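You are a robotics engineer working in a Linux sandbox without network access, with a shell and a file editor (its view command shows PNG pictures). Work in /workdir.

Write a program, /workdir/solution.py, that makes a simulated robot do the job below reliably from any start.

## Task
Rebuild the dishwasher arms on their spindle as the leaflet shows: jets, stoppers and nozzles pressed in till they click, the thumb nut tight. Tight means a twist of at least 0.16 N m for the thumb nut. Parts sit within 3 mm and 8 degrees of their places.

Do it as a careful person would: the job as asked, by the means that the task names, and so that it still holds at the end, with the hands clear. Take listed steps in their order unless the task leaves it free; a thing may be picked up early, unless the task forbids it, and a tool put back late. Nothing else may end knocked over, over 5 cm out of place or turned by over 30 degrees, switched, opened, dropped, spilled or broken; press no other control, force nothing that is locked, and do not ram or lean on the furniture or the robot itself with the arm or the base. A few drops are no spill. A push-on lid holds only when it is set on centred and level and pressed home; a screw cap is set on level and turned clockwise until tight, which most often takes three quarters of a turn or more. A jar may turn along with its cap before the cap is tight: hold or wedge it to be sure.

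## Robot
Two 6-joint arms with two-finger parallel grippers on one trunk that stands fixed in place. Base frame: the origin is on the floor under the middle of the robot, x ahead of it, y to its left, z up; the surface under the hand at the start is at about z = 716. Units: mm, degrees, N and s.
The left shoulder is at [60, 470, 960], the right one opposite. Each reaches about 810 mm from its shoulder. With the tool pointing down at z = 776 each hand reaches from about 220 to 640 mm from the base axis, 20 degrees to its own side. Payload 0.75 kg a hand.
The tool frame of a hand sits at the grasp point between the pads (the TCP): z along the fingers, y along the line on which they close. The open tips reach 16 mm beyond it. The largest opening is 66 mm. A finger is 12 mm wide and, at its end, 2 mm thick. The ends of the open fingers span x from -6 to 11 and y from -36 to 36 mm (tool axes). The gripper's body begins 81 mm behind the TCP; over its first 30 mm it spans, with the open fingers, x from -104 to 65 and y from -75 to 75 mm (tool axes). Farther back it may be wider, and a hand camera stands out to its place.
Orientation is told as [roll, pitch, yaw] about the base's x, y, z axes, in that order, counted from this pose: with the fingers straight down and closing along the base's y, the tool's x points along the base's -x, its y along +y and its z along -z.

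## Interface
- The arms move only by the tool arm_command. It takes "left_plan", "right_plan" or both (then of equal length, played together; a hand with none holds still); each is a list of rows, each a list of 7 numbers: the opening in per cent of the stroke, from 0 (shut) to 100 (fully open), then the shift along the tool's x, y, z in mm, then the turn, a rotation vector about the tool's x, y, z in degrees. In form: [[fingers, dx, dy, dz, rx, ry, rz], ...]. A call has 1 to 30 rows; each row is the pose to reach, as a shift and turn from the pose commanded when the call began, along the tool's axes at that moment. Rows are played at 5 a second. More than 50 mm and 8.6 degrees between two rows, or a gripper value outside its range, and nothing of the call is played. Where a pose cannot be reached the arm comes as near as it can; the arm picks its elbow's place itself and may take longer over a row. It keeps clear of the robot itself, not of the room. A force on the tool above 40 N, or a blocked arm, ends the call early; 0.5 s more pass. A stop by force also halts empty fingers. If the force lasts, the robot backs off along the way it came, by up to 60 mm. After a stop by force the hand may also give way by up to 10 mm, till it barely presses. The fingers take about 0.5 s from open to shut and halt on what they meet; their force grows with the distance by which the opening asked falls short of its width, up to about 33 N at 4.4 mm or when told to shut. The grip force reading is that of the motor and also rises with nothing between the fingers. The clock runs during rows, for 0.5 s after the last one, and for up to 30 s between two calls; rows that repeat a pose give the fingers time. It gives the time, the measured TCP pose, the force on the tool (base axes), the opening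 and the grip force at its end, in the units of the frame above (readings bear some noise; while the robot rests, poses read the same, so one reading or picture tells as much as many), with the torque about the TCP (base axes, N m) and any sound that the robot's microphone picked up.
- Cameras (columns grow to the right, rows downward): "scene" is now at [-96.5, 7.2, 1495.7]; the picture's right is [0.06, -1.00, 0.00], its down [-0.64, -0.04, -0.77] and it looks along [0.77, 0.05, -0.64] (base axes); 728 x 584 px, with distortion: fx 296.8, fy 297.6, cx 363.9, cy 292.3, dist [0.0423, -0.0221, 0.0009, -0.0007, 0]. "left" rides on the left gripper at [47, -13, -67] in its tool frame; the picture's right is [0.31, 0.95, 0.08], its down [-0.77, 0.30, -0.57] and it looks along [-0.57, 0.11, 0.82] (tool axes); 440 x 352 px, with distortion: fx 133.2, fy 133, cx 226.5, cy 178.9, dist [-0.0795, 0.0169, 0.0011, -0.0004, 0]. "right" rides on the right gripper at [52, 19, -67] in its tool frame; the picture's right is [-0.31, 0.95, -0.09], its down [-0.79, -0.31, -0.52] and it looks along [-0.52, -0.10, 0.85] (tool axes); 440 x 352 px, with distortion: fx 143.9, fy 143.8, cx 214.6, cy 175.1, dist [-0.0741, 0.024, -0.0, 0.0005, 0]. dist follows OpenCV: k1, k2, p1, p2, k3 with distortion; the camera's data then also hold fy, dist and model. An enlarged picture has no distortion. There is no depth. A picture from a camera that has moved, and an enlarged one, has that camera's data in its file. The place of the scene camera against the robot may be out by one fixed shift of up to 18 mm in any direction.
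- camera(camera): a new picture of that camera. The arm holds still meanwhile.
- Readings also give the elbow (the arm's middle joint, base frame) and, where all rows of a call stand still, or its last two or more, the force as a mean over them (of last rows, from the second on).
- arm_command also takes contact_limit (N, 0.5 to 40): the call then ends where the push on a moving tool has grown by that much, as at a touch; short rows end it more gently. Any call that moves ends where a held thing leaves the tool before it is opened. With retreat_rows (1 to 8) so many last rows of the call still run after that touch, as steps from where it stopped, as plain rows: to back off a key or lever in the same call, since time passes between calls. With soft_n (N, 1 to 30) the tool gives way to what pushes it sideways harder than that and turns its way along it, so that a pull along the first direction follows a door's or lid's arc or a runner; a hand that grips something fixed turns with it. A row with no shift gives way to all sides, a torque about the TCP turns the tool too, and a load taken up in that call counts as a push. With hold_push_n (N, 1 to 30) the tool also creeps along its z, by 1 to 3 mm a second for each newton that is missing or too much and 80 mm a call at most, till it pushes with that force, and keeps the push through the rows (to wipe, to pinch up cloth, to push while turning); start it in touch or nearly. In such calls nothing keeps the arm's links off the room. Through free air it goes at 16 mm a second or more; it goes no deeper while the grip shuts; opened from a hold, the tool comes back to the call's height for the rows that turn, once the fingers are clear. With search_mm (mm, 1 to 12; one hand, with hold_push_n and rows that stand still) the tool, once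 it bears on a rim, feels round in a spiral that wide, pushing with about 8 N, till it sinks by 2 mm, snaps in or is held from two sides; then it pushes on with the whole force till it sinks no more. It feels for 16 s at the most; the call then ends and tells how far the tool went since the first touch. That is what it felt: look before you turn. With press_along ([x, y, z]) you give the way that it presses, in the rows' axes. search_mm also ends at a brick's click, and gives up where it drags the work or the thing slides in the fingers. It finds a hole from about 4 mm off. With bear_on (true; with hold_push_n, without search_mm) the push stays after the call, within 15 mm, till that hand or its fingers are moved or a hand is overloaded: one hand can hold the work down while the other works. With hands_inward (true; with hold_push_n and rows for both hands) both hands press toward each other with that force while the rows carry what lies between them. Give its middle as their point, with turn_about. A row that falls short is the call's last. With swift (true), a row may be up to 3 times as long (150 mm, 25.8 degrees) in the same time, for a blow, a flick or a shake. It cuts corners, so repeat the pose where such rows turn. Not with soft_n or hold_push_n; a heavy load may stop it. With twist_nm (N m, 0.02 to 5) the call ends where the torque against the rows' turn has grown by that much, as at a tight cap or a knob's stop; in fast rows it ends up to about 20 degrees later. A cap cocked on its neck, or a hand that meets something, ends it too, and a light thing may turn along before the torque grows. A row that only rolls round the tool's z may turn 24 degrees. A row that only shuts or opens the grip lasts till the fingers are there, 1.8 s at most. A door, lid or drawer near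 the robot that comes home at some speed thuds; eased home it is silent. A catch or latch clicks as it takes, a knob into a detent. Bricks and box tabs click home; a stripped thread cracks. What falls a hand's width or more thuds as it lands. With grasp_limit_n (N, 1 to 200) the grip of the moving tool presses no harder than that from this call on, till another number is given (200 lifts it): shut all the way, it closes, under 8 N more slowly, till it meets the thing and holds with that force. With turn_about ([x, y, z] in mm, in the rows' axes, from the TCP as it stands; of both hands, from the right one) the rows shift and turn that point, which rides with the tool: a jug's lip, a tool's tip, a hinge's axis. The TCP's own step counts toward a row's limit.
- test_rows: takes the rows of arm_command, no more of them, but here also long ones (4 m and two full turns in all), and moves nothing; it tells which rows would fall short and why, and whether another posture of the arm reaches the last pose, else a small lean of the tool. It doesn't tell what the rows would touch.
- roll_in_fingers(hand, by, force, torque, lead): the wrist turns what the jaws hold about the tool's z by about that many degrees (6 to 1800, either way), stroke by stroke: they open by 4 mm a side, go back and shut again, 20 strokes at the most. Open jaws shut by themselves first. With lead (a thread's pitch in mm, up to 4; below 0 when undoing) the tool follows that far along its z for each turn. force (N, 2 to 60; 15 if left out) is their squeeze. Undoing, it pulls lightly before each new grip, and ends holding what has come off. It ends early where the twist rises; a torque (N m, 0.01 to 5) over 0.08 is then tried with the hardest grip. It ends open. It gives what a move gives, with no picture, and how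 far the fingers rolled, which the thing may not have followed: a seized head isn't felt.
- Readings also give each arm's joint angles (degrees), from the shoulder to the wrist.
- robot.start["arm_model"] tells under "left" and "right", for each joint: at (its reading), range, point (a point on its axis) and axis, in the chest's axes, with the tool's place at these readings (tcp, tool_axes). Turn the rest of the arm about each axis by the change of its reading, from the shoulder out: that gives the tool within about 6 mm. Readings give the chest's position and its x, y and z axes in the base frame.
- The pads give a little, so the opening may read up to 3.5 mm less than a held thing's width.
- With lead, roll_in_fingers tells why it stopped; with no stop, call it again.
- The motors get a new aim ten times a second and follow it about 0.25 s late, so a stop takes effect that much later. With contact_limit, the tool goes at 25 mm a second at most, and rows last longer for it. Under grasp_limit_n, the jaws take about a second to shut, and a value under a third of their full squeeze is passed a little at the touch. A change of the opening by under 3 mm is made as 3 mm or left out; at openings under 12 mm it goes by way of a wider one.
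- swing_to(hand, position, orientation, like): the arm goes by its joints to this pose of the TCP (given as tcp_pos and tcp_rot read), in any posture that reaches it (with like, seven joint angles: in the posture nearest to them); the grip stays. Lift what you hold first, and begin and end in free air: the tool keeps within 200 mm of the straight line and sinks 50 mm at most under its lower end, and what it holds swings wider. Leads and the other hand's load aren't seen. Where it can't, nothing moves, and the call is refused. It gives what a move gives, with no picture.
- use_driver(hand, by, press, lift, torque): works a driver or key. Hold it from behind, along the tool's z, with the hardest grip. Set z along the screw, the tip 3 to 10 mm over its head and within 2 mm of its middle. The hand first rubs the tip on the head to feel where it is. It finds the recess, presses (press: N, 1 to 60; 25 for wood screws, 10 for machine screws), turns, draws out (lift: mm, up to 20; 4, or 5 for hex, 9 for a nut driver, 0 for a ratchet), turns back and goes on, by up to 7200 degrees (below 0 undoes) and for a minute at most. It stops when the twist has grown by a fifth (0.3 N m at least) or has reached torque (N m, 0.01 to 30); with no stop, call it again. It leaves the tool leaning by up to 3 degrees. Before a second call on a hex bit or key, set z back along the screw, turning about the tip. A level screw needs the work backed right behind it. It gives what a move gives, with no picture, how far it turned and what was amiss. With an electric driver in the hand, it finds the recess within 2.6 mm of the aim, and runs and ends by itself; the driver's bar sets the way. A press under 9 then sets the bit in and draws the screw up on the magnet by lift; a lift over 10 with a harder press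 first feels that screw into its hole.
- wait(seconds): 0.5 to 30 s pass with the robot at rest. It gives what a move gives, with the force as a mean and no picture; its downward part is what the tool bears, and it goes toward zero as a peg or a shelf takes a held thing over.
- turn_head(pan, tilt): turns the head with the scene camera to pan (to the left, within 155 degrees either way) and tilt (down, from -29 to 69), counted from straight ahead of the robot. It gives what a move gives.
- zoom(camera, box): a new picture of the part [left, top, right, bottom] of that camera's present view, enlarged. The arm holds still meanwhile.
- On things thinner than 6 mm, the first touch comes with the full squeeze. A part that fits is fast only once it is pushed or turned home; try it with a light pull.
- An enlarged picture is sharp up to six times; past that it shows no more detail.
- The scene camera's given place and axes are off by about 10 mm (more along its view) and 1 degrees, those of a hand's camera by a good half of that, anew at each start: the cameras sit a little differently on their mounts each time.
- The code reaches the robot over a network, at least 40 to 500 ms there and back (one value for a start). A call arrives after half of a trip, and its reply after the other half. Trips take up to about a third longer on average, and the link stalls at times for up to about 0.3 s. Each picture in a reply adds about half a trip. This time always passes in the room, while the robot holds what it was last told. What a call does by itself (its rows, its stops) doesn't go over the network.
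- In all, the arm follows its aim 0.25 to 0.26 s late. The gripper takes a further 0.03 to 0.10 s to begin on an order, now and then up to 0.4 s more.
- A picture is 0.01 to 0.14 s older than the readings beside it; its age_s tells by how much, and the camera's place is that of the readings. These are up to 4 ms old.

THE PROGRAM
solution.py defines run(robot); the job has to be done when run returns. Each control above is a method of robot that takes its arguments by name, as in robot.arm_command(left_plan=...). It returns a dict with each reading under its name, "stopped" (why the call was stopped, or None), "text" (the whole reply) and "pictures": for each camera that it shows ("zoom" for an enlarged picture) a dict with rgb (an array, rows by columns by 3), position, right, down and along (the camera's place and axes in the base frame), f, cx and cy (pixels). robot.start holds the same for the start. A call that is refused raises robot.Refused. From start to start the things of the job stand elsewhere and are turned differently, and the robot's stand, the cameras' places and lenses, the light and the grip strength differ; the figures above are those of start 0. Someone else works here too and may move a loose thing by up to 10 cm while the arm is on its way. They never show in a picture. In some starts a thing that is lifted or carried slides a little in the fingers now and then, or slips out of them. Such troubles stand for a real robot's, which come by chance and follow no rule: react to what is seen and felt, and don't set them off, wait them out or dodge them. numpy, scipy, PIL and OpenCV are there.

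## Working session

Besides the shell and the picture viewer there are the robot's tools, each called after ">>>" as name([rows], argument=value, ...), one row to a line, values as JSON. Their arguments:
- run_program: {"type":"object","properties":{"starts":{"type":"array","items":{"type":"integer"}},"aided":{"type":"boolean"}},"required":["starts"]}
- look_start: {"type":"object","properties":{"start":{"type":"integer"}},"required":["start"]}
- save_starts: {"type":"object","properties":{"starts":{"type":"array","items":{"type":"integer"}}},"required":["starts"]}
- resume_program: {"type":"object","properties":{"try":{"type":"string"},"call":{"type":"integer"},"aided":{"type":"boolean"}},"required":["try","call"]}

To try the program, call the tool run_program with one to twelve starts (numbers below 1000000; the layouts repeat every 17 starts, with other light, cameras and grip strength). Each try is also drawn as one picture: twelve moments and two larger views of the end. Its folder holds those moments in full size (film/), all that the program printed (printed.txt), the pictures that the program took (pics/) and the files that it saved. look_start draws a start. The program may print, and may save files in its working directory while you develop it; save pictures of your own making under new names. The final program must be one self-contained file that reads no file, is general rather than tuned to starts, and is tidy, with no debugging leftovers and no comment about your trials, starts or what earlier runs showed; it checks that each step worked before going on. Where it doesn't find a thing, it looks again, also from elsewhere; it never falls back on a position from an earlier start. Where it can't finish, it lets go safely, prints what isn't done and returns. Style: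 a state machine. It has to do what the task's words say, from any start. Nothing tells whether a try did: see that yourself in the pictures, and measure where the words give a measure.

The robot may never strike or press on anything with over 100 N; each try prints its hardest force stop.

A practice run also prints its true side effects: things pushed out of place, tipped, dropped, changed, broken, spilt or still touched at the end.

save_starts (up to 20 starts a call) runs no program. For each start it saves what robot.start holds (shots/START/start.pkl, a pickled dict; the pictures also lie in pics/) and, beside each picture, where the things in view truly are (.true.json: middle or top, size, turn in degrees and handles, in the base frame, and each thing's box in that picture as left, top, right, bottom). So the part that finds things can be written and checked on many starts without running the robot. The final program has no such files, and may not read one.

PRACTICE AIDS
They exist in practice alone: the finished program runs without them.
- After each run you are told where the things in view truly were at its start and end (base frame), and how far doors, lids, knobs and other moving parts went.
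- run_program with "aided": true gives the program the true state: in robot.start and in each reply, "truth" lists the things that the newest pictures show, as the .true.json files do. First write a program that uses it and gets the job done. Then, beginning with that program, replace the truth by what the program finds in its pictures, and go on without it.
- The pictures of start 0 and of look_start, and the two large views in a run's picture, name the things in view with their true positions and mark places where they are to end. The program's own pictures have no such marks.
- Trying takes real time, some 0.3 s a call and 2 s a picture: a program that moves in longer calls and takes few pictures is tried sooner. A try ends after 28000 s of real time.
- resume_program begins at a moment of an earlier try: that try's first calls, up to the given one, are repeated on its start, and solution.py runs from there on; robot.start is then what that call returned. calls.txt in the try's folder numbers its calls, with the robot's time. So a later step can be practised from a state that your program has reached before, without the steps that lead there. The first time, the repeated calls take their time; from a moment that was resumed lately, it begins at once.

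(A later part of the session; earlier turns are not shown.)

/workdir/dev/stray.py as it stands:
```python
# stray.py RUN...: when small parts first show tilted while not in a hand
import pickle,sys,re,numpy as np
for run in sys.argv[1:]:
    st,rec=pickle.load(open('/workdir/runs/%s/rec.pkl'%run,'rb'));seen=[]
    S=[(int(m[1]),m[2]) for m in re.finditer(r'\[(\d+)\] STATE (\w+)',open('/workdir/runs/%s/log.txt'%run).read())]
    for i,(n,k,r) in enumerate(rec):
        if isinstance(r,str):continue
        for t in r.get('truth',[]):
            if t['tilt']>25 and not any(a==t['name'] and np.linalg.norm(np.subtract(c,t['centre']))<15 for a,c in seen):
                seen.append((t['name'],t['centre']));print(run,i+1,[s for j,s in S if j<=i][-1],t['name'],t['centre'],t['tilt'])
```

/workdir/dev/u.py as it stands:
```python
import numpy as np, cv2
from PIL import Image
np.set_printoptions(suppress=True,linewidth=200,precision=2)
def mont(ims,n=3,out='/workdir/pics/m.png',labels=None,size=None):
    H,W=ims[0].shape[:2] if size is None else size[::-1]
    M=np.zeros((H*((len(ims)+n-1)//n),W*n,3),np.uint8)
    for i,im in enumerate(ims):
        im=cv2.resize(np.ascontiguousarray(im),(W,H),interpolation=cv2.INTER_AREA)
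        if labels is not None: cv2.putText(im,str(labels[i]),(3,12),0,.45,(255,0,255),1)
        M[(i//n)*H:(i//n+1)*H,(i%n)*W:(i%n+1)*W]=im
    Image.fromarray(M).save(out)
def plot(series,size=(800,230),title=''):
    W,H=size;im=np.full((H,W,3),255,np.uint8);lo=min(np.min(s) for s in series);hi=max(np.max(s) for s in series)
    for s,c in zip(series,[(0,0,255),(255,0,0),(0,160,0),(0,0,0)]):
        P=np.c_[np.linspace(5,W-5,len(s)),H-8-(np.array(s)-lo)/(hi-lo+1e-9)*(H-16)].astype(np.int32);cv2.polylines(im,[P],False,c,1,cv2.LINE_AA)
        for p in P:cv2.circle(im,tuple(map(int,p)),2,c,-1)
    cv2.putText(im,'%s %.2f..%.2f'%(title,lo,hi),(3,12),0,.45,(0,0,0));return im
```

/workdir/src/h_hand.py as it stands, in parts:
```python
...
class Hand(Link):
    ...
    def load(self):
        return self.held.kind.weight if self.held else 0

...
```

>>> run_program(starts=[2,3,4,6,7,8,9,10,11,12,14,15], aided=true)

```text
start 2: the simulator could not run this start; take another

start 3: the program ran to its end; ended at 2778 s after 1833 calls; force stops 0; side effects: none; picture: runs/051_start3/film.png
truly, at the start (base frame, mm): thrust washer middle [454.0, 146.0, 721.0], turned -95.0 degrees; wash arm middle [485.0, -97.0, 731.0], turned -98.0 degrees; spacer bush middle [498.0, 132.0, 726.0], turned -100.0 degrees; rinse arm middle [564.0, -71.0, 728.0], turned -87.0 degrees; wash jet middle [391.0, -395.0, 736.0], turned 18.0 degrees; wash jet middle [329.0, -387.0, 735.0], turned -37.0 degrees; wash jet middle [365.0, -360.0, 735.0], turned 51.0 degrees; wash jet middle [253.0, 200.0, 735.0], turned -162.0 degrees; wash jet middle [343.0, 201.0, 735.0], turned -170.0 degrees; wash jet middle [344.0, 157.0, 735.0], turned 165.0 degrees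; clean-out stopper middle [401.0, -333.0, 735.0], turned -142.0 degrees; clean-out stopper middle [427.0, -369.0, 735.0], turned -79.0 degrees; rinse nozzle middle [299.0, 156.0, 735.0], turned -39.0 degrees; rinse nozzle middle [298.0, 200.0, 735.0], turned -145.0 degrees; rinse nozzle middle [355.0, -422.0, 735.0], turned -76.0 degrees; rinse nozzle middle [254.0, 156.0, 735.0], turned 106.0 degrees
truly, at the end (base frame, mm): thrust washer middle [408.0, -97.0, 756.0], turned -156.0 degrees; wash arm middle [408.0, -98.0, 772.0], turned 93.0 degrees; spacer bush middle [408.0, -97.0, 793.0], turned -137.0 degrees; rinse arm middle [408.0, -97.0, 811.0], turned -88.0 degrees; wash jet middle [411.0, -153.0, 780.0], turned 100.0 degrees; wash jet middle [415.0, -232.0, 780.0], turned 8.0 degrees; wash jet middle [413.0, -193.0, 780.0], turned -151.0 degrees; wash jet middle [402.0, 37.0, 780.0], turned -110.0 degrees; wash jet middle [404.0, -3.0, 780.0], turned 170.0 degrees; wash jet middle [406.0, -43.0, 780.0], turned 162.0 degrees; clean-out stopper middle [417.0, -271.0, 780.0], turned -55.0 degrees; clean-out stopper middle [400.0, 76.0, 780.0], turned 17.0 degrees; rinse nozzle middle [405.0, -22.0, 819.0], turned -6.0 degrees; rinse nozzle middle [403.0, 42.0, 820.0], turned -167.0 degrees; rinse nozzle middle [412.0, -237.0, 819.0], turned 19.0 degrees; rinse nozzle middle [410.0, -172.0, 819.0], turned -5.0 degrees
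The spray arms are rebuilt.

start 4: the program ran to its end; ended at 2317 s after 2025 calls; force stops 0; side effects: none; picture: runs/051_start4/film.png
truly, at the start (base frame, mm): thrust washer middle [538.0, 94.0, 719.0], turned -45.0 degrees; wash arm middle [547.0, -131.0, 729.0], turned -99.0 degrees; spacer bush middle [606.0, -435.0, 724.0], turned -110.0 degrees; rinse arm middle [606.0, -173.0, 726.0], turned -90.0 degrees; wash jet middle [377.0, 208.0, 733.0], turned 19.0 degrees; wash jet middle [463.0, 157.0, 733.0], turned 154.0 degrees; wash jet middle [422.0, 204.0, 733.0], turned -2.0 degrees; wash jet middle [418.0, 161.0, 733.0], turned -38.0 degrees; wash jet middle [467.0, 201.0, 733.0], turned -10.0 degrees; wash jet middle [440.0, -425.0, 733.0], turned -88.0 degrees; clean-out stopper middle [484.0, -433.0, 733.0], turned -84.0 degrees; clean-out stopper middle [477.0, -476.0, 733.0], turned 140.0 degrees; rinse nozzle middle [396.0, -418.0, 733.0], turned 116.0 degrees; rinse nozzle middle [388.0, -461.0, 733.0], turned 104.0 degrees; rinse nozzle middle [374.0, 164.0, 733.0], turned -43.0 degrees; rinse nozzle middle [433.0, -469.0, 733.0], turned -46.0 degrees
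truly, at the end (base frame, mm): thrust washer middle [481.0, -140.0, 754.0], turned -117.0 degrees; wash arm middle [480.0, -140.0, 770.0], turned -93.0 degrees; spacer bush middle [480.0, -139.0, 791.0], turned -76.0 degrees; rinse arm middle [481.0, -140.0, 809.0], turned -92.0 degrees; wash jet middle [487.0, -5.0, 778.0], turned 10.0 degrees; wash jet middle [476.0, -235.0, 778.0], turned 106.0 degrees; wash jet middle [485.0, -45.0, 778.0], turned -58.0 degrees; wash jet middle [478.0, -195.0, 778.0], turned -63.0 degrees; wash jet middle [483.0, -85.0, 778.0], turned -48.0 degrees; wash jet middle [474.0, -275.0, 778.0], turned 20.0 degrees; clean-out stopper middle [472.0, -314.0, 778.0], turned 43.0 degrees; clean-out stopper middle [488.0, 34.0, 778.0], turned -84.0 degrees; rinse nozzle middle [475.0, -279.0, 817.0], turned -127.0 degrees; rinse nozzle middle [478.0, -215.0, 816.0], turned -127.0 degrees; rinse nozzle middle [486.0, 0.0, 816.0], turned -62.0 degrees; rinse nozzle middle [484.0, -65.0, 816.0], turned 87.0 degrees
The spray arms are rebuilt.

start 6: the program ran to its end; ended at 1442 s after 840 calls; force stops 0; side effects: arm jet6 is still touched; picture: runs/051_start6/film.png
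truly, at the start (base frame, mm): thrust washer middle [578.0, 67.0, 719.0], turned -78.0 degrees; wash arm middle [558.0, -159.0, 729.0], turned -97.0 degrees; spacer bush middle [576.0, 162.0, 724.0], turned -103.0 degrees; rinse arm middle [622.0, -165.0, 726.0], turned -92.0 degrees; wash jet middle [456.0, -482.0, 733.0], turned -44.0 degrees; wash jet middle [441.0, 67.0, 733.0], turned 58.0 degrees; wash jet middle [395.0, -467.0, 733.0], turned -11.0 degrees; wash jet middle [423.0, 107.0, 733.0], turned 128.0 degrees; wash jet middle [506.0, 143.0, 733.0], turned -11.0 degrees; wash jet middle [523.0, 103.0, 733.0], turned 15.0 degrees; clean-out stopper middle [473.0, -421.0, 733.0], turned -99.0 degrees; clean-out stopper middle [495.0, -459.0, 733.0], turned -68.0 degrees; rinse nozzle middle [434.0, -444.0, 733.0], turned 64.0 degrees; rinse nozzle middle [417.0, -505.0, 733.0], turned -24.0 degrees; rinse nozzle middle [482.0, 85.0, 733.0], turned -4.0 degrees; rinse nozzle middle [465.0, 125.0, 733.0], turned 57.0 degrees
truly, at the end (base frame, mm): thrust washer middle [461.0, -159.0, 754.0], turned -153.0 degrees; wash arm middle [460.0, -158.0, 770.0], turned -92.0 degrees; spacer bush middle [576.0, 162.0, 724.0], turned -103.0 degrees; rinse arm middle [622.0, -165.0, 726.0], turned -92.0 degrees; wash jet middle [456.0, -253.0, 778.0], turned 112.0 degrees; wash jet middle [458.0, -213.0, 778.0], turned 2.0 degrees; wash jet middle [455.0, -293.0, 778.0], turned 50.0 degrees; wash jet middle [419.0, 110.0, 733.0], turned 128.0 degrees; wash jet middle [502.0, 145.0, 733.0], turned -12.0 degrees; wash jet middle [289.0, 35.0, 725.0], turned -153.0 degrees; clean-out stopper middle [312.0, -39.0, 732.0], turned -8.0 degrees; clean-out stopper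 middle [335.0, -21.0, 733.0], turned 14.0 degrees; rinse nozzle middle [325.0, -85.0, 733.0], turned 152.0 degrees; rinse nozzle middle [388.0, -95.0, 733.0], turned 71.0 degrees; rinse nozzle middle [478.0, 87.0, 733.0], turned -5.0 degrees; thumb nut middle [578.0, -402.0, 725.0], turned -130.0 degrees
    raise LinAlgError("SVD did not converge")
numpy.linalg.LinAlgError: SVD did not converge

start 7: the program ran to its end; ended at 2078 s after 1784 calls; force stops 1, the hardest at 40 N; side effects: none; picture: runs/051_start7/film.png
truly, at the start (base frame, mm): thrust washer middle [584.0, 70.0, 722.0], turned -121.0 degrees; wash arm middle [558.0, -155.0, 732.0], turned -99.0 degrees; spacer bush middle [546.0, -498.0, 727.0], turned -104.0 degrees; rinse arm middle [616.0, -195.0, 729.0], turned -101.0 degrees; wash jet middle [476.0, -460.0, 736.0], turned 2.0 degrees; wash jet middle [507.0, -429.0, 736.0], turned -130.0 degrees; wash jet middle [385.0, 132.0, 736.0], turned -61.0 degrees; wash jet middle [476.0, -397.0, 736.0], turned -72.0 degrees; wash jet middle [413.0, -396.0, 736.0], turned -67.0 degrees; wash jet middle [418.0, 79.0, 736.0], turned -62.0 degrees; clean-out stopper middle [330.0, 100.0, 736.0], turned -150.0 degrees; clean-out stopper middle [341.0, 142.0, 736.0], turned -82.0 degrees; rinse nozzle middle [444.0, -365.0, 736.0], turned 8.0 degrees; rinse nozzle middle [428.0, 121.0, 736.0], turned 123.0 degrees; rinse nozzle middle [374.0, 89.0, 736.0], turned 118.0 degrees; rinse nozzle middle [445.0, -428.0, 736.0], turned 102.0 degrees
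truly, at the end (base frame, mm): thrust washer middle [467.0, -169.0, 757.0], turned -176.0 degrees; wash arm middle [467.0, -169.0, 773.0], turned -93.0 degrees; spacer bush middle [467.0, -169.0, 794.0], turned -63.0 degrees; rinse arm middle [467.0, -169.0, 812.0], turned -94.0 degrees; wash jet middle [460.0, -304.0, 781.0], turned 25.0 degrees; wash jet middle [462.0, -264.0, 781.0], turned -77.0 degrees; wash jet middle [474.0, -34.0, 781.0], turned -109.0 degrees; wash jet middle [464.0, -224.0, 781.0], turned 32.0 degrees; wash jet middle [470.0, -114.0, 781.0], turned -24.0 degrees; wash jet middle [472.0, -74.0, 781.0], turned -96.0 degrees; clean-out stopper middle [458.0, -343.0, 781.0], turned 161.0 degrees; clean-out stopper middle [476.0, 5.0, 781.0], turned -125.0 degrees; rinse nozzle middle [463.0, -244.0, 819.0], turned 0.0 degrees; rinse nozzle middle [472.0, -94.0, 819.0], turned 84.0 degrees; rinse nozzle middle [476.0, -29.0, 819.0], turned 65.0 degrees; rinse nozzle middle [459.0, -309.0, 819.0], turned 124.0 degrees
The spray arms are rebuilt.

start 8: the simulator could not run this start; take another

start 9: the program ran to its end; ended at 1820 s after 1452 calls; force stops 0; side effects: none; picture: runs/051_start9/film.png
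truly, at the start (base frame, mm): thrust washer middle [572.0, 31.0, 720.0], turned -99.0 degrees; wash arm middle [476.0, -194.0, 730.0], turned -103.0 degrees; spacer bush middle [508.0, -506.0, 725.0], turned -67.0 degrees; rinse arm middle [543.0, -221.0, 727.0], turned -97.0 degrees; wash jet middle [371.0, -504.0, 735.0], turned -48.0 degrees; wash jet middle [311.0, 66.0, 734.0], turned 91.0 degrees; wash jet middle [374.0, 75.0, 734.0], turned 36.0 degrees; wash jet middle [337.0, -533.0, 734.0], turned 29.0 degrees; wash jet middle [410.0, 49.0, 734.0], turned -1.0 degrees; wash jet middle [384.0, 13.0, 734.0], turned -85.0 degrees; clean-out stopper middle [377.0, -441.0, 734.0], turned -55.0 degrees; clean-out stopper middle [405.0, -474.0, 734.0], turned 82.0 degrees; rinse nozzle middle [309.0, -500.0, 734.0], turned -146.0 degrees; rinse nozzle middle [348.0, 40.0, 734.0], turned 58.0 degrees; rinse nozzle middle [343.0, -470.0, 734.0], turned -15.0 degrees; rinse nozzle middle [337.0, 102.0, 734.0], turned 69.0 degrees
truly, at the end (base frame, mm): thrust washer middle [406.0, -186.0, 755.0], turned -166.0 degrees; wash arm middle [405.0, -186.0, 771.0], turned -100.0 degrees; spacer bush middle [406.0, -186.0, 792.0], turned -27.0 degrees; rinse arm middle [405.0, -186.0, 810.0], turned -101.0 degrees; wash jet middle [389.0, -279.0, 779.0], turned 105.0 degrees; wash jet middle [422.0, -93.0, 779.0], turned 77.0 degrees; wash jet middle [430.0, -53.0, 779.0], turned 27.0 degrees; wash jet middle [381.0, -319.0, 779.0], turned 55.0 degrees; wash jet middle [415.0, -132.0, 779.0], turned 15.0 degrees; wash jet middle [396.0, -240.0, 779.0], turned -79.0 degrees; clean-out stopper middle [374.0, -357.0, 779.0], turned 19.0 degrees; clean-out stopper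 middle [436.0, -15.0, 779.0], turned 142.0 degrees; rinse nozzle middle [378.0, -324.0, 817.0], turned -109.0 degrees; rinse nozzle middle [391.0, -260.0, 817.0], turned 34.0 degrees; rinse nozzle middle [195.0, -61.0, 725.0], turned -151.0 degrees; rinse nozzle middle [420.0, -113.0, 817.0], turned 56.0 degrees
Not done: 1 x nozzle not fitted, 1 x thumb nut not fitted, a rack is not back in its place. Last trouble: no nozzle is in sight.

start 10: the program ran to its end; ended at 502 s after 257 calls; force stops 0; side effects: none; picture: runs/051_start10/film.png
truly, at the start (base frame, mm): thrust washer middle [570.0, 127.0, 718.0], turned -110.0 degrees; wash arm middle [539.0, -183.0, 728.0], turned -98.0 degrees; spacer bush middle [639.0, 158.0, 723.0], turned -133.0 degrees; rinse arm middle [607.0, -141.0, 725.0], turned -98.0 degrees; wash jet middle [386.0, -429.0, 732.0], turned -123.0 degrees; wash jet middle [365.0, 169.0, 732.0], turned -152.0 degrees; wash jet middle [418.0, -397.0, 732.0], turned 134.0 degrees; wash jet middle [323.0, 154.0, 732.0], turned 1.0 degrees; wash jet middle [408.0, 184.0, 732.0], turned -144.0 degrees; wash jet middle [422.0, 142.0, 732.0], turned -1.0 degrees; clean-out stopper middle [419.0, -334.0, 732.0], turned -14.0 degrees; clean-out stopper middle [450.0, -366.0, 732.0], turned 158.0 degrees; rinse nozzle middle [380.0, 127.0, 732.0], turned 143.0 degrees; rinse nozzle middle [387.0, -366.0, 732.0], turned -70.0 degrees; rinse nozzle middle [337.0, 112.0, 732.0], turned -153.0 degrees; rinse nozzle middle [355.0, -398.0, 732.0], turned 89.0 degrees
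truly, at the end (base frame, mm): thrust washer middle [504.0, 94.0, 718.0], turned -112.0 degrees; wash arm middle [539.0, -183.0, 728.0], turned -98.0 degrees; spacer bush middle [639.0, 158.0, 723.0], turned -133.0 degrees; rinse arm middle [607.0, -141.0, 725.0], turned -98.0 degrees; wash jet middle [386.0, -429.0, 732.0], turned -123.0 degrees; wash jet middle [365.0, 169.0, 732.0], turned -152.0 degrees; wash jet middle [418.0, -397.0, 732.0], turned 134.0 degrees; wash jet middle [323.0, 154.0, 732.0], turned 1.0 degrees; wash jet middle [408.0, 184.0, 732.0], turned -144.0 degrees; wash jet middle [422.0, 142.0, 732.0], turned -1.0 degrees; clean-out stopper middle [419.0, -334.0, 732.0], turned -14.0 degrees; clean-out stopper middle [450.0, -366.0, 732.0], turned 158.0 degrees; rinse nozzle middle [380.0, 127.0, 732.0], turned 143.0 degrees; rinse nozzle middle [387.0, -366.0, 732.0], turned -70.0 degrees; rinse nozzle middle [337.0, 112.0, 732.0], turned -153.0 degrees; rinse nozzle middle [355.0, -398.0, 732.0], turned 89.0 degrees
Not done: 1 x thrust washer not fitted, 1 x wash arm not fitted, 6 x jet not fitted, 2 x stopper not fitted, 1 x spacer bush not fitted, 1 x rinse arm not fitted, 4 x nozzle not fitted, 1 x thumb nut not fitted. Last trouble: the thrust washer is not where it should be.

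start 11: the program ran to its end; ended at 1290 s after 864 calls; force stops 1, the hardest at 40 N; side effects: the hand isn't clear of arm bush; picture: runs/051_start11/film.png
truly, at the start (base frame, mm): thrust washer middle [521.0, 99.0, 719.0], turned -126.0 degrees; wash arm middle [582.0, -232.0, 729.0], turned -101.0 degrees; spacer bush middle [412.0, -476.0, 724.0], turned -108.0 degrees; rinse arm middle [518.0, -191.0, 726.0], turned -94.0 degrees; wash jet middle [387.0, 45.0, 733.0], turned 177.0 degrees; wash jet middle [282.0, -485.0, 733.0], turned 130.0 degrees; wash jet middle [343.0, 36.0, 733.0], turned 54.0 degrees; wash jet middle [334.0, 79.0, 733.0], turned -94.0 degrees; wash jet middle [378.0, 88.0, 733.0], turned 115.0 degrees; wash jet middle [364.0, -449.0, 733.0], turned -78.0 degrees; clean-out stopper middle [422.0, 98.0, 733.0], turned 171.0 degrees; clean-out stopper middle [431.0, 55.0, 733.0], turned -87.0 degrees; rinse nozzle middle [347.0, -409.0, 733.0], turned -150.0 degrees; rinse nozzle middle [306.0, -427.0, 733.0], turned -75.0 degrees; rinse nozzle middle [323.0, -467.0, 733.0], turned 83.0 degrees; rinse nozzle middle [264.0, -445.0, 733.0], turned -15.0 degrees
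truly, at the end (base frame, mm): thrust washer middle [448.0, -195.0, 754.0], turned 158.0 degrees; wash arm middle [448.0, -196.0, 770.0], turned -104.0 degrees; spacer bush middle [412.0, -476.0, 724.0], turned -108.0 degrees; rinse arm middle [518.0, -191.0, 726.0], turned -94.0 degrees; wash jet middle [480.0, -65.0, 778.0], turned -91.0 degrees; wash jet middle [415.0, -327.0, 778.0], turned 154.0 degrees; wash jet middle [461.0, -143.0, 778.0], turned 151.0 degrees; wash jet middle [435.0, -250.0, 778.0], turned 10.0 degrees; wash jet middle [470.0, -104.0, 778.0], turned -138.0 degrees; wash jet middle [425.0, -288.0, 778.0], turned -35.0 degrees; clean-out stopper middle [406.0, -365.0, 778.0], turned -139.0 degrees; clean-out stopper middle [489.0, -27.0, 778.0], turned 7.0 degrees; rinse nozzle middle [343.0, -409.0, 733.0], turned -151.0 degrees; rinse nozzle middle [301.0, -426.0, 733.0], turned -76.0 degrees; rinse nozzle middle [318.0, -466.0, 733.0], turned 82.0 degrees; rinse nozzle middle [260.0, -443.0, 733.0], turned -16.0 degrees
    raise LinAlgError("SVD did not converge")
numpy.linalg.LinAlgError: SVD did not converge

start 12: the program ran to its end; ended at 1991 s after 1677 calls; force stops 0; side effects: none; picture: runs/051_start12/film.png
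truly, at the start (base frame, mm): thrust washer middle [593.0, 94.0, 724.0], turned -107.0 degrees; wash arm middle [536.0, -151.0, 734.0], turned -106.0 degrees; spacer bush middle [594.0, -451.0, 729.0], turned -134.0 degrees; rinse arm middle [594.0, -215.0, 731.0], turned -89.0 degrees; wash jet middle [355.0, 96.0, 738.0], turned 51.0 degrees; wash jet middle [373.0, 56.0, 738.0], turned -40.0 degrees; wash jet middle [396.0, 115.0, 738.0], turned 17.0 degrees; wash jet middle [436.0, 134.0, 738.0], turned 59.0 degrees; wash jet middle [466.0, -459.0, 738.0], turned 25.0 degrees; wash jet middle [416.0, -421.0, 738.0], turned 79.0 degrees; clean-out stopper middle [505.0, -409.0, 738.0], turned -8.0 degrees; clean-out stopper middle [511.0, -453.0, 738.0], turned -44.0 degrees; rinse nozzle middle [422.0, -465.0, 738.0], turned -53.0 degrees; rinse nozzle middle [455.0, 94.0, 738.0], turned 171.0 degrees; rinse nozzle middle [461.0, -415.0, 738.0], turned -53.0 degrees; rinse nozzle middle [414.0, 75.0, 738.0], turned 68.0 degrees
truly, at the end (base frame, mm): thrust washer middle [467.0, -154.0, 759.0], turned -155.0 degrees; wash arm middle [466.0, -153.0, 775.0], turned -94.0 degrees; spacer bush middle [466.0, -153.0, 796.0], turned -95.0 degrees; rinse arm middle [466.0, -154.0, 814.0], turned -94.0 degrees; wash jet middle [470.0, -99.0, 783.0], turned 33.0 degrees; wash jet middle [462.0, -208.0, 783.0], turned -51.0 degrees; wash jet middle [472.0, -59.0, 783.0], turned -1.0 degrees; wash jet middle [475.0, -19.0, 783.0], turned 51.0 degrees; wash jet middle [459.0, -248.0, 783.0], turned -178.0 degrees; wash jet middle [457.0, -288.0, 783.0], turned 169.0 degrees; clean-out stopper middle [454.0, -327.0, 783.0], turned 100.0 degrees; clean-out stopper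 middle [478.0, 20.0, 783.0], turned 87.0 degrees; rinse nozzle middle [456.0, -293.0, 821.0], turned 56.0 degrees; rinse nozzle middle [477.0, -14.0, 821.0], turned 171.0 degrees; rinse nozzle middle [461.0, -228.0, 821.0], turned 47.0 degrees; rinse nozzle middle [472.0, -79.0, 821.0], turned 53.0 degrees
The spray arms are rebuilt.

start 14: the simulator could not run this start; take another

start 15: the program ran to its end; ended at 2607 s after 2088 calls; force stops 0; side effects: none; picture: runs/051_start15/film.png
truly, at the start (base frame, mm): thrust washer middle [519.0, 42.0, 722.0], turned -114.0 degrees; wash arm middle [545.0, -168.0, 732.0], turned -106.0 degrees; spacer bush middle [510.0, -422.0, 727.0], turned -126.0 degrees; rinse arm middle [617.0, -176.0, 729.0], turned -100.0 degrees; wash jet middle [402.0, 160.0, 736.0], turned 60.0 degrees; wash jet middle [397.0, -405.0, 736.0], turned -38.0 degrees; wash jet middle [435.0, 129.0, 736.0], turned 96.0 degrees; wash jet middle [346.0, -369.0, 736.0], turned -159.0 degrees; wash jet middle [353.0, -413.0, 736.0], turned -128.0 degrees; wash jet middle [390.0, -362.0, 736.0], turned 84.0 degrees; clean-out stopper middle [434.0, -355.0, 736.0], turned 27.0 degrees; clean-out stopper middle [441.0, -398.0, 736.0], turned -160.0 degrees; rinse nozzle middle [404.0, 97.0, 736.0], turned -114.0 degrees; rinse nozzle middle [467.0, 97.0, 736.0], turned -33.0 degrees; rinse nozzle middle [437.0, 66.0, 736.0], turned -24.0 degrees; rinse nozzle middle [372.0, 128.0, 736.0], turned -158.0 degrees
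truly, at the end (base frame, mm): thrust washer middle [466.0, -160.0, 757.0], turned -170.0 degrees; wash arm middle [465.0, -160.0, 773.0], turned 85.0 degrees; spacer bush middle [465.0, -160.0, 794.0], turned -95.0 degrees; rinse arm middle [465.0, -160.0, 812.0], turned -95.0 degrees; wash jet middle [476.0, -26.0, 781.0], turned 51.0 degrees; wash jet middle [470.0, -105.0, 781.0], turned 53.0 degrees; wash jet middle [473.0, -65.0, 781.0], turned 37.0 degrees; wash jet middle [454.0, -295.0, 781.0], turned -80.0 degrees; wash jet middle [457.0, -255.0, 781.0], turned -8.0 degrees; wash jet middle [460.0, -215.0, 781.0], turned -171.0 degrees; clean-out stopper middle [451.0, -334.0, 781.0], turned 126.0 degrees; clean-out stopper middle [479.0, 13.0, 781.0], turned -42.0 degrees; rinse nozzle middle [452.0, -300.0, 819.0], turned 175.0 degrees; rinse nozzle middle [458.0, -235.0, 819.0], turned -95.0 degrees; rinse nozzle middle [478.0, -21.0, 820.0], turned -176.0 degrees; rinse nozzle middle [472.0, -85.0, 820.0], turned 151.0 degrees
Not done: a rack is not back in its place. Last trouble: the rack is out of reach.
```

```bash
cd /workdir; ls runs | grep 051 | tr '\n' ' '; ls runs/051_start2 runs/051_start8 2>&1 | head; df -h /workdir | tail -1; free -g | head -2; for s in 6 11; do grep -A40 Traceback runs/051_start$s/log.txt | grep "solution.py" | sed 's/.*line//' | tr '\n' ' '; echo; done; P='TROUBLE\|REFUSED\|fallen\|inspected\|drawn\|rack back\|STATE poke' L=900 dev/ov 051_start{3,4,6,7,9,10,11,12,15}
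```

```text
051_start10 051_start11 051_start12 051_start14 051_start15 051_start2 051_start3 051_start4 051_start6 051_start7 051_start8 051_start9 runs/051_start2:
pics
printed.txt
solution.py

runs/051_start8:
pics
printed.txt
solution.py
/dev/vda        252G  6.8G   75G   9% /
               total        used        free      shared  buff/cache   available
Mem:               3           0           3           0           0           3
 2189, in run  2121, in run  1701, in run  2175, in f  1799, in fetch  1567, in pick  1467, in sight  2153, in _abs  618, in absorb  592, in match  557, in rough_match 
 2189, in run  2121, in run  1701, in run  2175, in f  1799, in fetch  1565, in pick  1558, in grasp  1549, in surround  1507, in approach  1467, in sight  2153, in _abs  618, in absorb  592, in match  557, in rough_match 
051_start3: 371 drawn after 11|447 drawn after 8|543 drawn after 9|1384 T nozzle does not enter its hole|1462 rack back [-5.6 -0.9 0 0 0 0.3]|

051_start4: 231 T wash arm is stuck on the spindle|288 T wash arm is stuck on the spindle|365 T wash arm is stuck on the spindle|631 drawn after 7|1195 T stopper does not enter its hole|1624 rack back [-4.1 0.9 0 0 0 0.7]|

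051_start6: 354 drawn after 11|433 drawn after 8|620 T jet lost|630 fallen jet [357.45 19.68 8.69] [-0.96 0.28 0.02]|630 fallen stopper [305.66 -32.39 37.86] [0.02 -0.02 -1 ]|634 inspected ('jet' array([357.37 18.93 8.35]) array([-0.96 0.29 0.01|640 inspected ('stopper' array([306.37 -33.09 36.81]) array([-0.01 -0 |

051_start7: 573 drawn after 13|658 drawn after 9|1335 rack back [-17.9 -97.9 -0 0 -0 -16.7]|1363 rack back [-0.4 -3.4 -0 0 0 -0.3]|1461 T right  force |1516 T right  held thing left the tool|

051_start9: 336 drawn after 11|428 drawn after 8|772 T rack is not where it was|1301 fallen nozzle [180.62 -53.1 6.68] [0.5 -0.87 -0.01]|1308 inspected ('nozzle' array([180.57 -51.54 6.35]) array([0.51 -0.86|1308 Tre is no way to grip the nozzle|1322 fallen nozzle [181.36 -51.44 7.43] [0.5 -0.86 0.01]|1329 inspected ('nozzle' array([179.67 -52.81 6.95]) array([0.58 -0.81|1329 Tre is no way to grip the nozzle|1367 fallen nozzle [458.04 337.34 7.41] [0.94 -0.35 -0.01]|1371 inspected None|1402 fallen nozzle [457.38 337.53 7.35] [0.93 -0.36 -0 ]|1406 inspected None|1424 fallen nozzle [181.1 -51.1 7.04] [0.51 -0.86 0.01]|1431 inspected ('nozzle' array([180.02 -52.69 6.89]) array([0.56 -0.83|1431 Tre is no way to grip the nozzle|

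051_start10: 39 T thrust washer lost|58 T thrust washer lost|77 T thrust washer lost|103 T fingers did not get round the thrust washer|121 T thrust washer lost|140 T thrust washer lost|159 T thrust washer lost|178 T thrust washer lost|197 T thrust washer lost|215 T thrust washer lost|234 T thrust washer lost|253 T thrust washer lost|

051_start11: 437 drawn after 11|522 drawn after 11|594 drawn after 8|670 drawn after 8|760 T right  force |770 STATE poke 1169.4 real 2483|

051_start12: 338 drawn after 12|425 drawn after 7|1296 rack back [-2.8 1.4 0 -0 0 -0 ]|

051_start15: 346 drawn after 13|422 drawn after 11|506 drawn after 9|586 drawn after 8|1088 T nozzle does not enter its hole|1091 TROUBLE a place is out of reach|1438 fallen nozzle [508.76 -291.07 7.11] [0.92 0.39 0.01]|1443 inspected ('nozzle' array([509.17 -292.29 7.22]) array([0.91 0.41|1469 REFUSED swing_to it found no way there; nothing moved|1500 T nozzle lost|1510 fallen nozzle [311.25 -27.05 7.1 ] [0.6 -0.8 0 ]|1514 inspected ('nozzle' array([312.99 -27.56 7.13]) array([0.58 -0.81|1643 rack back [-36.4 162.8 -0 0 0 69.4]|1643 T rack is out of reach|1653 T rack is out of reach|1661 T rack is out of reach|1669 T rack is out of reach|2045 T rack is out of reach|2055 T rack is out of reach|2063 T rack is out of reach|2071 T rack is out of reach|2079 T rack is out of reach|
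```

```bash
cd /workdir/dev; python3 stray.py 051_start{3,4,6,7,9,10,11,12,15} | awk '{k=$1 $4 $5; if(n[k]++<3)print}' | cut -c5-; for s in 3 4 7 12 15; do grep STATE ../runs/051_start$s/log.txt | tail -1; done
```

```text
start6 615 fetch wash jet [310.0, 30.0, 727.0] 49
start6 616 fetch wash jet [351.0, 18.0, 725.0] 90
start6 658 fetch wash jet [350.0, 23.0, 752.0] 90
start9 335 fetch rinse nozzle [248.0, -58.0, 741.0] 93
start9 468 leave_rack rinse nozzle [197.0, -59.0, 725.0] 90
start15 1103 free_hands rinse nozzle [489.0, -286.0, 727.0] 90
start15 1463 fetch rinse nozzle [493.0, -285.0, 755.0] 89
start15 1464 pass_on rinse nozzle [470.0, -295.0, 970.0] 88
[1833] STATE finish 2777.4 real 4428
[2025] STATE finish 2316.9 real 3801
[1784] STATE finish 2077.4 real 3665
[1677] STATE finish 1990.5 real 3465
[2088] STATE finish 2602.0 real 4408
```

```bash
cd /workdir; for s in 2 8 14; do ls runs/051_start$s/pics | wc -l; cat runs/051_start$s/printed.txt | tail -3; done; sed -n 553,558p solution.py; W=200 dev/lg 051_start10 24 58 'arm_\|swin'
```

```text
20
30
20

    def rough_match(self, outline, root):
        """The likeliest draw from the belief that lays the outline near edges."""
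        pixels, normals, paints, _, flow = (values[::len(outline.pixels) // 300 + 1] for values in outline)
        shifts, sizes, modes = np.linalg.svd(flow.reshape(2 * len(pixels), -1) @ root, full_matrices=False)
        wide = sizes * np.abs(shifts).max(0) > 1.5
[25] see cam [-5.4 2.7 10.5 0.3 -0.3 0.5]
[25] see rack:4 thru:16 jet:26 jet:23 jet:16 nozz:22 nozz:34 cam [0. 0. 0. 0. 0. 0.]
[27] see cam [0.1 -0.1 -0. 0. 0. 0.]
[27] see rack:57 thru:0 jet:0 jet:0 jet:98 jet:100 nozz:25 nozz:83 cam [10.3 -10.6 2.4 3.9 -1.7 -4.6]
[29] see cam [-0. -0. -0. -0. -0. -0.]
[29] see spin:91 rack:42 thru:0 jet:0 jet:94 jet:94 nozz:26 cam [1.5 -3.8 2.5 1.8 -0.6 0.4]
[31] STATE choose 65.2 real 731
[31] PLAN thrust washer (0 0 35) inf None
[31] RELAY 7.0 0.5 left 25 [298. -6.]
[31] STATE fetch 65.2 real 732
[37] see wash:15 thru:0 spac:0 cam [0. -0.1 -0. 0. -0. 0.]
[37] see thru:9 cam [0. 0. 0. 0. 0. 0.]
[37] RES lost thrust washer 0.0
[37] stage 42 [1.1 1.5 -2.3]
[39] see wash:0 thru:0 spac:0 cam [0. -0.1 -0. 0. -0. 0.]
[39] see thru:9 cam [0. 0. 0. 0. 0. 0.]
[39] RES lost thrust washer 0.0
[39] TROUBLE the thrust washer is not where it should be
[39] STATE recover 81.6 real 745
[40] wait r {'seconds': 1.0} -> [287.0 -463.0 994.8] F [3 0 0] w 45.0 
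[40] STATE free_hands 84.8 real 746
[43] STATE search 94.0 real 753
[49] see wash:100 rins:100 rack:100 thum:100 jet:100 jet:97 stop:100 stop:100 nozz:100 nozz:100 cam [0.2 -0.3 0.2 0. 0. -0.]
[49] see spin:98 wash:100 rack:100 stop:97 stop:100 nozz:100 cam [-0.1 2.1 -0. -0. -0. -0.2]
[49] see rack:100 jet:100 jet:100 jet:100 jet:100 nozz:100 nozz:100 cam [-0. -1.7 -0.1 -0. -0. 0.2]
[49] see spin:95 wash:98 rins:100 rack:100 thum:100 jet:98 jet:100 stop:97 stop:97 nozz:100 cam [0.1 2.7 0.1 0. 0. -0.3]
[49] see spin:96 wash:96 rins:96 cam [0.3 0.5 0.1 -0. 0. -0.]
[49] see rack:100 spac:100 jet:98 jet:100 jet:100 nozz:100 cam [-0. -0.9 -0.1 -0. -0. 0.1]
[50] see thru:96 cam [0. -0. 0. 0. 0. -0.]
[50] STATE choose 94.0 real 764
[50] PLAN thrust washer (0 0 35) inf None
[50] RELAY 7.6 0.7 left 25 [298. -2.]
[50] STATE fetch 94.0 real 765
[56] see wash:13 thru:0 spac:0 cam [0. -0. -0. 0. -0. 0.]
[56] see thru:46 cam [0. 0. 0. 0. 0. 0.]
[56] RES lost thrust washer 0.0
[56] stage 42 [0.1 1.5 -3.2]
[58] see thru:0 spac:0 cam [0. -0. -0. 0. -0. 0.]
[58] see thru:8 cam [0. 0. 0. 0. 0. 0.]
[58] RES lost thrust washer 0.0
[58] TROUBLE the thrust washer is not where it should be
[58] STATE recover 119.2 real 780
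```

```bash
cd /workdir/dev; python3 rp.py 051_start10 57 58 2>&1 | tail -2
```

```text
(no output)
```

View /workdir/pics/m.png

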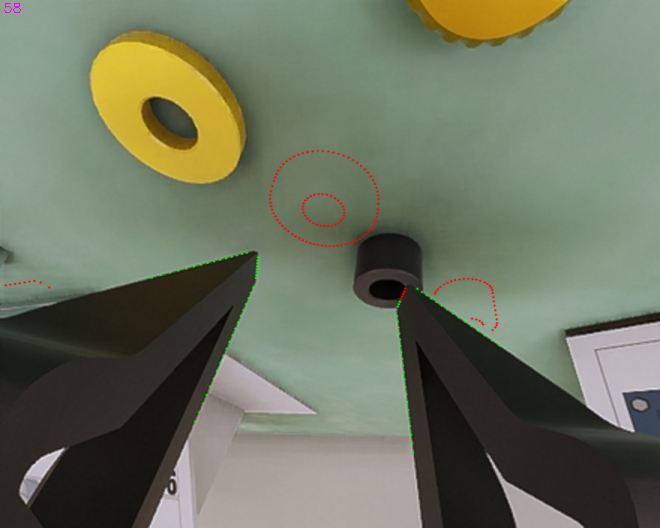

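```bash
cd /workdir/dev; echo "--6"; W=150 ./lg 051_start6 596 620 'arm_\|wait\|swin' | cut -c1-130 | tail -16; W=170 ./lg 051_start6 630 630 | cut -c1-110 | tail -9; echo "--4"; W=120 ./lg 051_start4 205 231 'arm_\|see' | tail -24
```

```text
--6
[604] held [5.16 0.16 29.13] [-0.25 0. -0.97]
[605] sink 0 [-0.2 0.6 -0.5] 0.5 [0.4 0.2 -0.1]
[606] sink -3 [-0.2 0.2 -1.2] 5.5 [0.4 0.1 -0.1]
[610] see rack:100 jet:96 stop:10 stop:100 nozz:82 cam [0. -0.2 0.8 0.1 -0.1 -0.1]
[610] STATE choose 1066.9 real 2300
[610] PLAN jet (-55 0 10) 0.4 ('right' 5)
[610] STATE fetch 1066.9 real 2301
[618] see rack:100 rack:100 jet:0 stop:68 nozz:94 cam [0.9 0.7 1.1 -0.2 0.2 -0.1]
[618] see jet:0 cam [0. 0. 0. 0. 0. 0.]
[618] RES lost jet 0.0
[618] stage 42 [2.8 0.3 0.2]
[620] see rack:98 rack:100 jet:0 stop:73 cam [-0.4 0.1 0.3 0. 0. -0.1]
[620] see jet:0 cam [0. 0. 0. 0. 0. 0.]
[620] RES lost jet 0.0
[620] TROUBLE the jet is not where it should be
[620] STATE recover 1090.3 real 2318
[630] see spin:69 wash:95 jet:100 jet:100 jet:100 cam [-0.1 -0.2 0. 0. -0. 0.]
[630] see jet:89 cam [-0.1 -0. 0. 0. 0. 0.]
[630] see jet:96 cam [0. 0. -0. -0. -0. -0.]
[630] RES fallen jet [357.45 19.68 8.69] [-0.96 0.28 0.02]
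[630] see stop:80 cam [-0.1 -0.1 0. 0. 0. 0.]
[630] RES fallen stopper [305.66 -32.39 37.86] [0.02 -0.02 -1.]
[630] STATE choose 1100.1 real 2344
[630] STATE inspect 1100.1 real 2344
--4
[206] centre 1.2 [1.4 -0.3 0.1]
[208] centre 1.2 [1.4 -0.3 0.1]
[210] centre 1.2 [1. -0.6 0.5]
[212] centre 1.2 [-0.5 -0.7 1.2]
[214] centre 1.2 [-0.6 -0.8 0.8]
[216] centre 1.2 [-0.6 -0.7 0.8]
[218] centre 1.2 [-0.5 -0.7 0.8]
[220] centre 1.2 [-0.5 -0.7 0.8]
[222] centre 1.2 [-0.5 -0.6 0.8]
[224] centre 1.2 [-0.5 -0.6 0.8]
[226] centre 1.2 [-0.3 0.4 0.8]
[228] centre -0.1 [0.3 1.6 0.8]
[229] sink 62 [0.4 2. 64.6] 2.9 [0.3 0.7 -0.2]
[230] sink 59 [0.5 2. 64.5] 5.5 [0.3 0.4 0.]
[231] sink 56 [0.9 2.5 64.4] 8.2 [0.7 0.2 0.1]
[231] TROUBLE the wash arm is stuck on the spindle
[231] STATE recover 268.6 real 989
```

```bash
cd /workdir/dev; echo "--6"; W=120 ./lg 051_start6 480 610 'arm_\|wait\|swin\|see\|stage\|centre\|final\|sink\|push' | cut -c1-110;  W=130 ./lg 051_start6 610 617 'see\|STATE'; echo "--4"; grep centre ../runs/051_start4/log.txt | awk '{n=substr($1,2)+0} n>160&&n<460' | sed 's/  */ /g;s/\[ /[/;s/ centre//;s/^\[[0-9]*\] //;s/ \]/]/' | tr '\n' '|' | cut -c1-1900
```

```text
--6
[494] held [3.3 0.43 28.78] [-0.09 -0.01 -1.]
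[496] clearance [-2.43 4.89 21.38] [0. -0. 1. 0.]
[497] STATE pass_on 885.6 real 2106
[509] held [3.21 -0.15 29.45] [-0.1 0.02 -1.]
[515] STATE choose 911.2 real 2136
[515] PLAN jet (55 0 10) 0.3 ('right' 5)
[515] STATE fetch 911.2 real 2136
[535] held [4.33 -0.13 30.6] [-0.08 -0. -1.]
[536] STATE insert 952.4 real 2169
[548] held [4.79 -0.41 30.03] [-0.08 0.02 -1.]
[560] STATE press 984.6 real 2209
[565] RES pressed 12 0.0 snap
[569] STATE choose 998.5 real 2229
[569] PLAN jet (-55 0 10) 14.6 ('left' 40)
[569] RELAY 1.7 0.3 left 15 [290. 42.]
[569] STATE fetch 998.5 real 2230
[589] held [5.52 1.02 28.53] [-0.25 -0.03 -0.97]
[591] clearance [-0.62 1.41 15.9] [0. -0. 1. 0.]
[592] STATE pass_on 1041.2 real 2269
[604] held [5.16 0.16 29.13] [-0.25 0. -0.97]
[610] STATE choose 1066.9 real 2300
[610] PLAN jet (-55 0 10) 0.4 ('right' 5)
[610] STATE fetch 1066.9 real 2301
[610] PLAN jet (-55 0 10) 0.4 ('right' 5)
[611] l 17 [43 376 14 -339] -> [310.3 475.6 1032.3] F [-2 0 6] w 28.1 
[612] swin l {'position': [311.41 476.51 1031.8] 'orientation': [2.14 0.27 -0.82]} -> [310.4 475.9 1032.3] F [-1 -1 5] w 28.1 
[613] r 20 [44 7 331 120] -> [313.9 -145.0 909.8] F [-8 -11 0] w 28.1 
[614] r 12 [44 -145 123 72] -> [311.8 51.5 850.9] F [-11 -22 0] w 28.1 
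[615] r 4 [44 15 3 49] -> [309.5 46.8 804.4] F [3 4 5] w 28.1 
[616] swin r {'position': [308.56 49.0 807.96] 'orientation': [-0.17 -5.96 81.39]} -> [309.5 46.8 804.3] F [2 4 5] w 28.1 
[617] r 2 [44 1 5 12] -> [305.3 48.7 792.3] F [3 4 5] w 28.1 
--4
8.9 [0.9 -0.2 8.9]|5.9 [0.1 -0. 6.5]|3.8 [-0.6 1.1 4.7]|3.8 [-0.5 1. 4.5]|3.8 [-0.5 1. 4.6]|3.8 [-0.6 -0.1 2.6]|2.5 [-0.4 -0.7 0.5]|2.5 [-0.4 -0.7 0.6]|2.5 [-0.4 -0.7 0.7]|2.5 [-0.4 -0.7 0.7]|2.5 [-0.5 0.2 0.6]|1.2 [1.4 0.8 0.6]|1.2 [1.6 0.6 0.6]|1.2 [1.3 0.4 0.3]|1.2 [1.3 -0.2 0.]|1.2 [1.3 -0.2 -0.]|1.2 [1.4 -0.3 -0.]|1.2 [1.4 -0.3 0.1]|1.2 [1.4 -0.3 0.1]|1.2 [1.4 -0.3 0.1]|1.2 [1. -0.6 0.5]|1.2 [-0.5 -0.7 1.2]|1.2 [-0.6 -0.8 0.8]|1.2 [-0.6 -0.7 0.8]|1.2 [-0.5 -0.7 0.8]|1.2 [-0.5 -0.7 0.8]|1.2 [-0.5 -0.6 0.8]|1.2 [-0.5 -0.6 0.8]|1.2 [-0.3 0.4 0.8]|-0.1 [0.3 1.6 0.8]|7.6 [0.8 0.1 7.6]|5.1 [-0.3 0.1 4.9]|3.4 [-0.2 0.1 3.4]|2.1 [-0.3 0. 2.2]|0.8 [-0.3 0.1 0.5]|-0.5 [-0.3 0.1 0.]|-1.8 [-0.1 0.5 0.2]|-3.1 [0.1 0.6 -0.2]|-4.4 [0.3 1.2 0.4]|-4.4 [0.4 1.3 0.4]|-4.4 [0.6 1.5 0.3]|-4.4 [0.5 1.6 0.3]|-4.4 [0.5 1.6 0.4]|-4.4 [0.5 1.6 0.4]|-4.4 [0.5 1.6 0.4]|-4.4 [0.4 1.4 0.4]|-4.4 [-0.3 0.6 0.6]|-5.7 [-0.3 0.6 0.6]|-7.0 [-0.3 0.6 0.6]|7.3 [-0.5 0.1 6.2]|5.2 [-0.5 0.1 5.]|3.6 [-0.5 0.2 3.1]|2.3 [-0.5 0.1 2.2]|1.0 [0.5 0.8 0.5]|1.0 [0.5 0.9 0.5]|1.0 [0.5 0.8 0.6]|1.0 [0.5 0.8 0.6]|1.0 [0.5 0.8 0.7]|1.0 [0.6 0.7 0.5]|1.0 [0.6 0.7 0.6]|1.0 [-0.4 -0.1 0.8]|-0.3 [-0.4 -0.1 0.8]|-0.3 [-0.4 -0.2 0.8]|-0.3 [-0.4 -0.2 0.9]|-0.3 [-0.4 -0.2 0.9]|-0.3 [-0.4 -0.2 0.9]|-0.3 [-0.4 -0.2 0.9]|-0.3 [-0.3 -0.2 0.9]|-0.3 [-0.3 -0.2 0.9]|-0.3 [-0.3 -0.2 0.9]|-0.3 [-0.3 -0.2 0.9]|-0.3 [-0.3 -0.2 0.9]|-0.3 [-0.2 -0.3 0.8]|-1.6 [-0.2 -0.3 0.9]|-2.9 [-0.1 -0.2 0.9]|-4.2 [0.1 -0. 0.7]|-5.5 [0.4 0.2 0.9]|-6.8 [0.7 0.5 0.7]|8.1 [0.9 0.4 8.]|5.4 [0. 0.6 5.7]|3.5 [-0.8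 0.3 3.2]|2.2 [-0.9 0.1 2.]|2.2 [-0.9 0.1 2.]|2.2 [-0.9 0. 0.7]|2.2 [0.1 -0.1 -0.]|0.9 [0.5 0.2 -0.1]|0.9 [0.5 0.3 -0.1]|0.9 [0.5 0.3 -0.1]|0.9 [0.5 0.3 -0.1]|0.9 [0.5 0.3 -0.1]|0.9 [0.6 0.3 0.]|0.9 [0.5 0.6 -0.]|0.9 [0.2 0.5 -0.1]|0.9 [-0.5 0.4 -0.]|0.9 [-0.5 0.4 0.]|0.9 [-0.4 0.4 0.]|0.9 [-0.4 0.4 0.1]|
```

```bash
cd /workdir/dev; echo "--15"; W=130 ./lg 051_start15 1030 1092 'arm_\|wait\|swin\|see\|stage\|centre\|final\|sink'; W=130 ./lg 051_start15 1443 1500 'arm_\|wait\|swin\|see\|stage\|centre\|final'| cut -c1-100; echo "--7"; W=150 ./lg 051_start7 1459 1462 'see\|STATE'; W=120 ./lg 051_start7 1463 1530 'arm_\|wait\|swin\|see\|stage\|centre\|final\|sink'; echo "--11"; W=140 ./lg 051_start11 756 761 'see'; python3 - <<'E'
import pickle,numpy as np
st,rec=pickle.load(open('/workdir/runs/051_start6/rec.pkl','rb'));last=None
for i in range(280,640):
    r=rec[i][2];S=[t for t in r.get('truth',[]) if 'stop' in t['name']] if not isinstance(r,str) else []
    if len(S)==2:
        d=round(np.linalg.norm(np.subtract(S[0]['centre'],S[1]['centre']))/4)*4
        if d!=last:print(i+1,d,[(t['centre'],t['tilt']) for t in S]);last=d
E
grep "STATE leave" ../runs/051_start6/log.txt
```

```text
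--15
[1042] held [-2.01 -0.34 26.6] [0.02 0.01 -1.]
[1043] STATE insert 1368.4 real 2728
[1055] held [-1.62 -0.1 26.1] [0.02 0. -1.]
[1083] STATE press 1400.8 real 2813
[1088] push 12 [2.1 0.7 13.1] [-0.7 -0.2 7.2] [-4.4 0.9] [-3.9 0.9]
[1088] RES pressed 12 7.2 
[1088] TROUBLE the nozzle does not enter its hole
[1088] STATE recover 1405.1 real 2828
[1089] STATE back_off 1407.4 real 2831
[1091] TROUBLE a place is out of reach
[1091] STATE recover 1409.2 real 2838
[1092] STATE free_hands 1411.5 real 2841
[1443] RES inspected ('nozzle' array([509.17 -292.29 7.22]) array([0.91 0.41 0.]))
[1443] STATE choose 1784.1 real 3454
[1443] PLAN nozzle (0 0) 30.7 ('right' 30)
[1443] STATE fetch 1784.1 real 3455
[1462] held [15.16 -0.21 20.64] [-0.85 0.01 -0.52]
[1463] STATE pass_on 1811.4 real 3480
[1479] held [15.58 -0.06 19.77] [-0.84 -0.01 -0.54]
[1480] sink 35 [-2.9 -3.9 47.] -14.7 [-2.5 2.7 -1.]
[1481] sink 32 [-1.8 -2.6 49.] -12.3 [-1.6 2.3 -0.9]
[1482] sink 29 [-2.3 -3.5 45.6] -7.6 [-1.8 1.7 -0.5]
[1483] sink 26 [-0.6 -2.8 43.2] -8.3 [-0.9 0.9 -0.2]
[1484] sink 23 [-0.4 -2.5 43.1] -3.3 [-0.8 0.8 -0.2]
[1485] sink 20 [0.8 -1.8 41.9] -3.8 [-0.5 0.3 -0.3]
[1486] sink 17 [1.1 -1. 42.3] 1.5 [-0.4 0.1 -0.2]
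[1487] sink 14 [1.8 -0.1 41.6] 0.3 [0.1 -0.2 -0.3]
[1488] sink 11 [2.3 0.8 41.3] 0.2 [0.3 -0.5 -0.3]
[1492] STATE choose 1855.6 real 3532
[1492] PLAN nozzle (-140 0 6) 4.0 ('right' 20)
[1492] STATE fetch 1855.6 real 3532
[1498] RES lost nozzle 0.0
[1500] RES lost nozzle 0.0
[1500] TROUBLE the nozzle is not where it should be
[1500] STATE recover 1866.4 real 3541
--7
[1459] r 3 [0 0 1 0] -> [463.7 -166.7 853.3] F [2 1 12] w 30.6 
[1460] r 3 [0 0 1 0] -> [465.4 -164.4 853.0] F [9 7 13] w 30.6 
[1461] r 3 [0 0 1 0] -> [463.9 -162.2 851.1] F [8 6 2] w 28.6 stopped in row 3 (right hand): the force on the tool passed its limit at 40 N (the readi
[1461] TROUBLE the right arm stopped in row 3 (right hand): the force on the tool passed its limit at 40 N (the readings are from after the stop); the
[1462] wait r {'seconds': 1.0} -> [463.9 -162.2 851.1] F [7 5 3] w 28.6 
[1464] STATE screw 1648.6 real 3177
[1477] held [-11.97 -0.36 20.33] [0.06 0.01 -1.]
[1516] TROUBLE the right arm stopped in row 4 (right hand): the held thing left the tool; the commanded pose is now the 
[1516] STATE recover 1705.0 real 3256
[1517] STATE free_hands 1706.7 real 3257
[1522] STATE search 1716.3 real 3265
[1529] STATE choose 1716.3 real 3275
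[1530] STATE tighten 1716.3 real 3278
--11
[756] r 1 [0 2 -1 8] -> [414.2 -366.8 789.0] F [1 1 18] w 21.4 
[757] r 1 [0 2 1 4] -> [415.3 -366.8 787.5] F [6 2 22] w 21.4 {'heard': 'snap'}
[758] push 20 [5.6 1.9 22.2] [-0.6 0.8 -1.1] [-2.5 0.3] [-1.5 1.8]
[758] RES pressed 20 -1.1 snap
[759] r 2 [0 -11 -2 -16] -> [415.1 -366.7 787.9] F [-2 0 4] w 21.4 
[760] r 2 [51 0 0 0] -> [415.8 -367.6 789.0] F [-2 -1 4] w 33.4 stopped in row 1 (right hand): the force on the tool passed its limit at 40 
[760] TROUBLE the right arm stopped in row 1 (right hand): the force on the tool passed its limit at 40 N (the readings are from after the s
[760] STATE recover 1162.1 real 2463
[761] wait r {'seconds': 1.0} -> [415.8 -367.6 789.0] F [-2 0 3] w 33.4 
[761] STATE free_hands 1164.0 real 2466
281 44 [([301.0, -44.0, 733.0], 1), ([339.0, -21.0, 734.0], 1)]
413 32 [([312.0, -36.0, 730.0], 5), ([339.0, -19.0, 734.0], 1)]
414 28 [([315.0, -35.0, 730.0], 5), ([339.0, -19.0, 733.0], 1)]
[467] STATE leave_rack 827.4 real 2037
```

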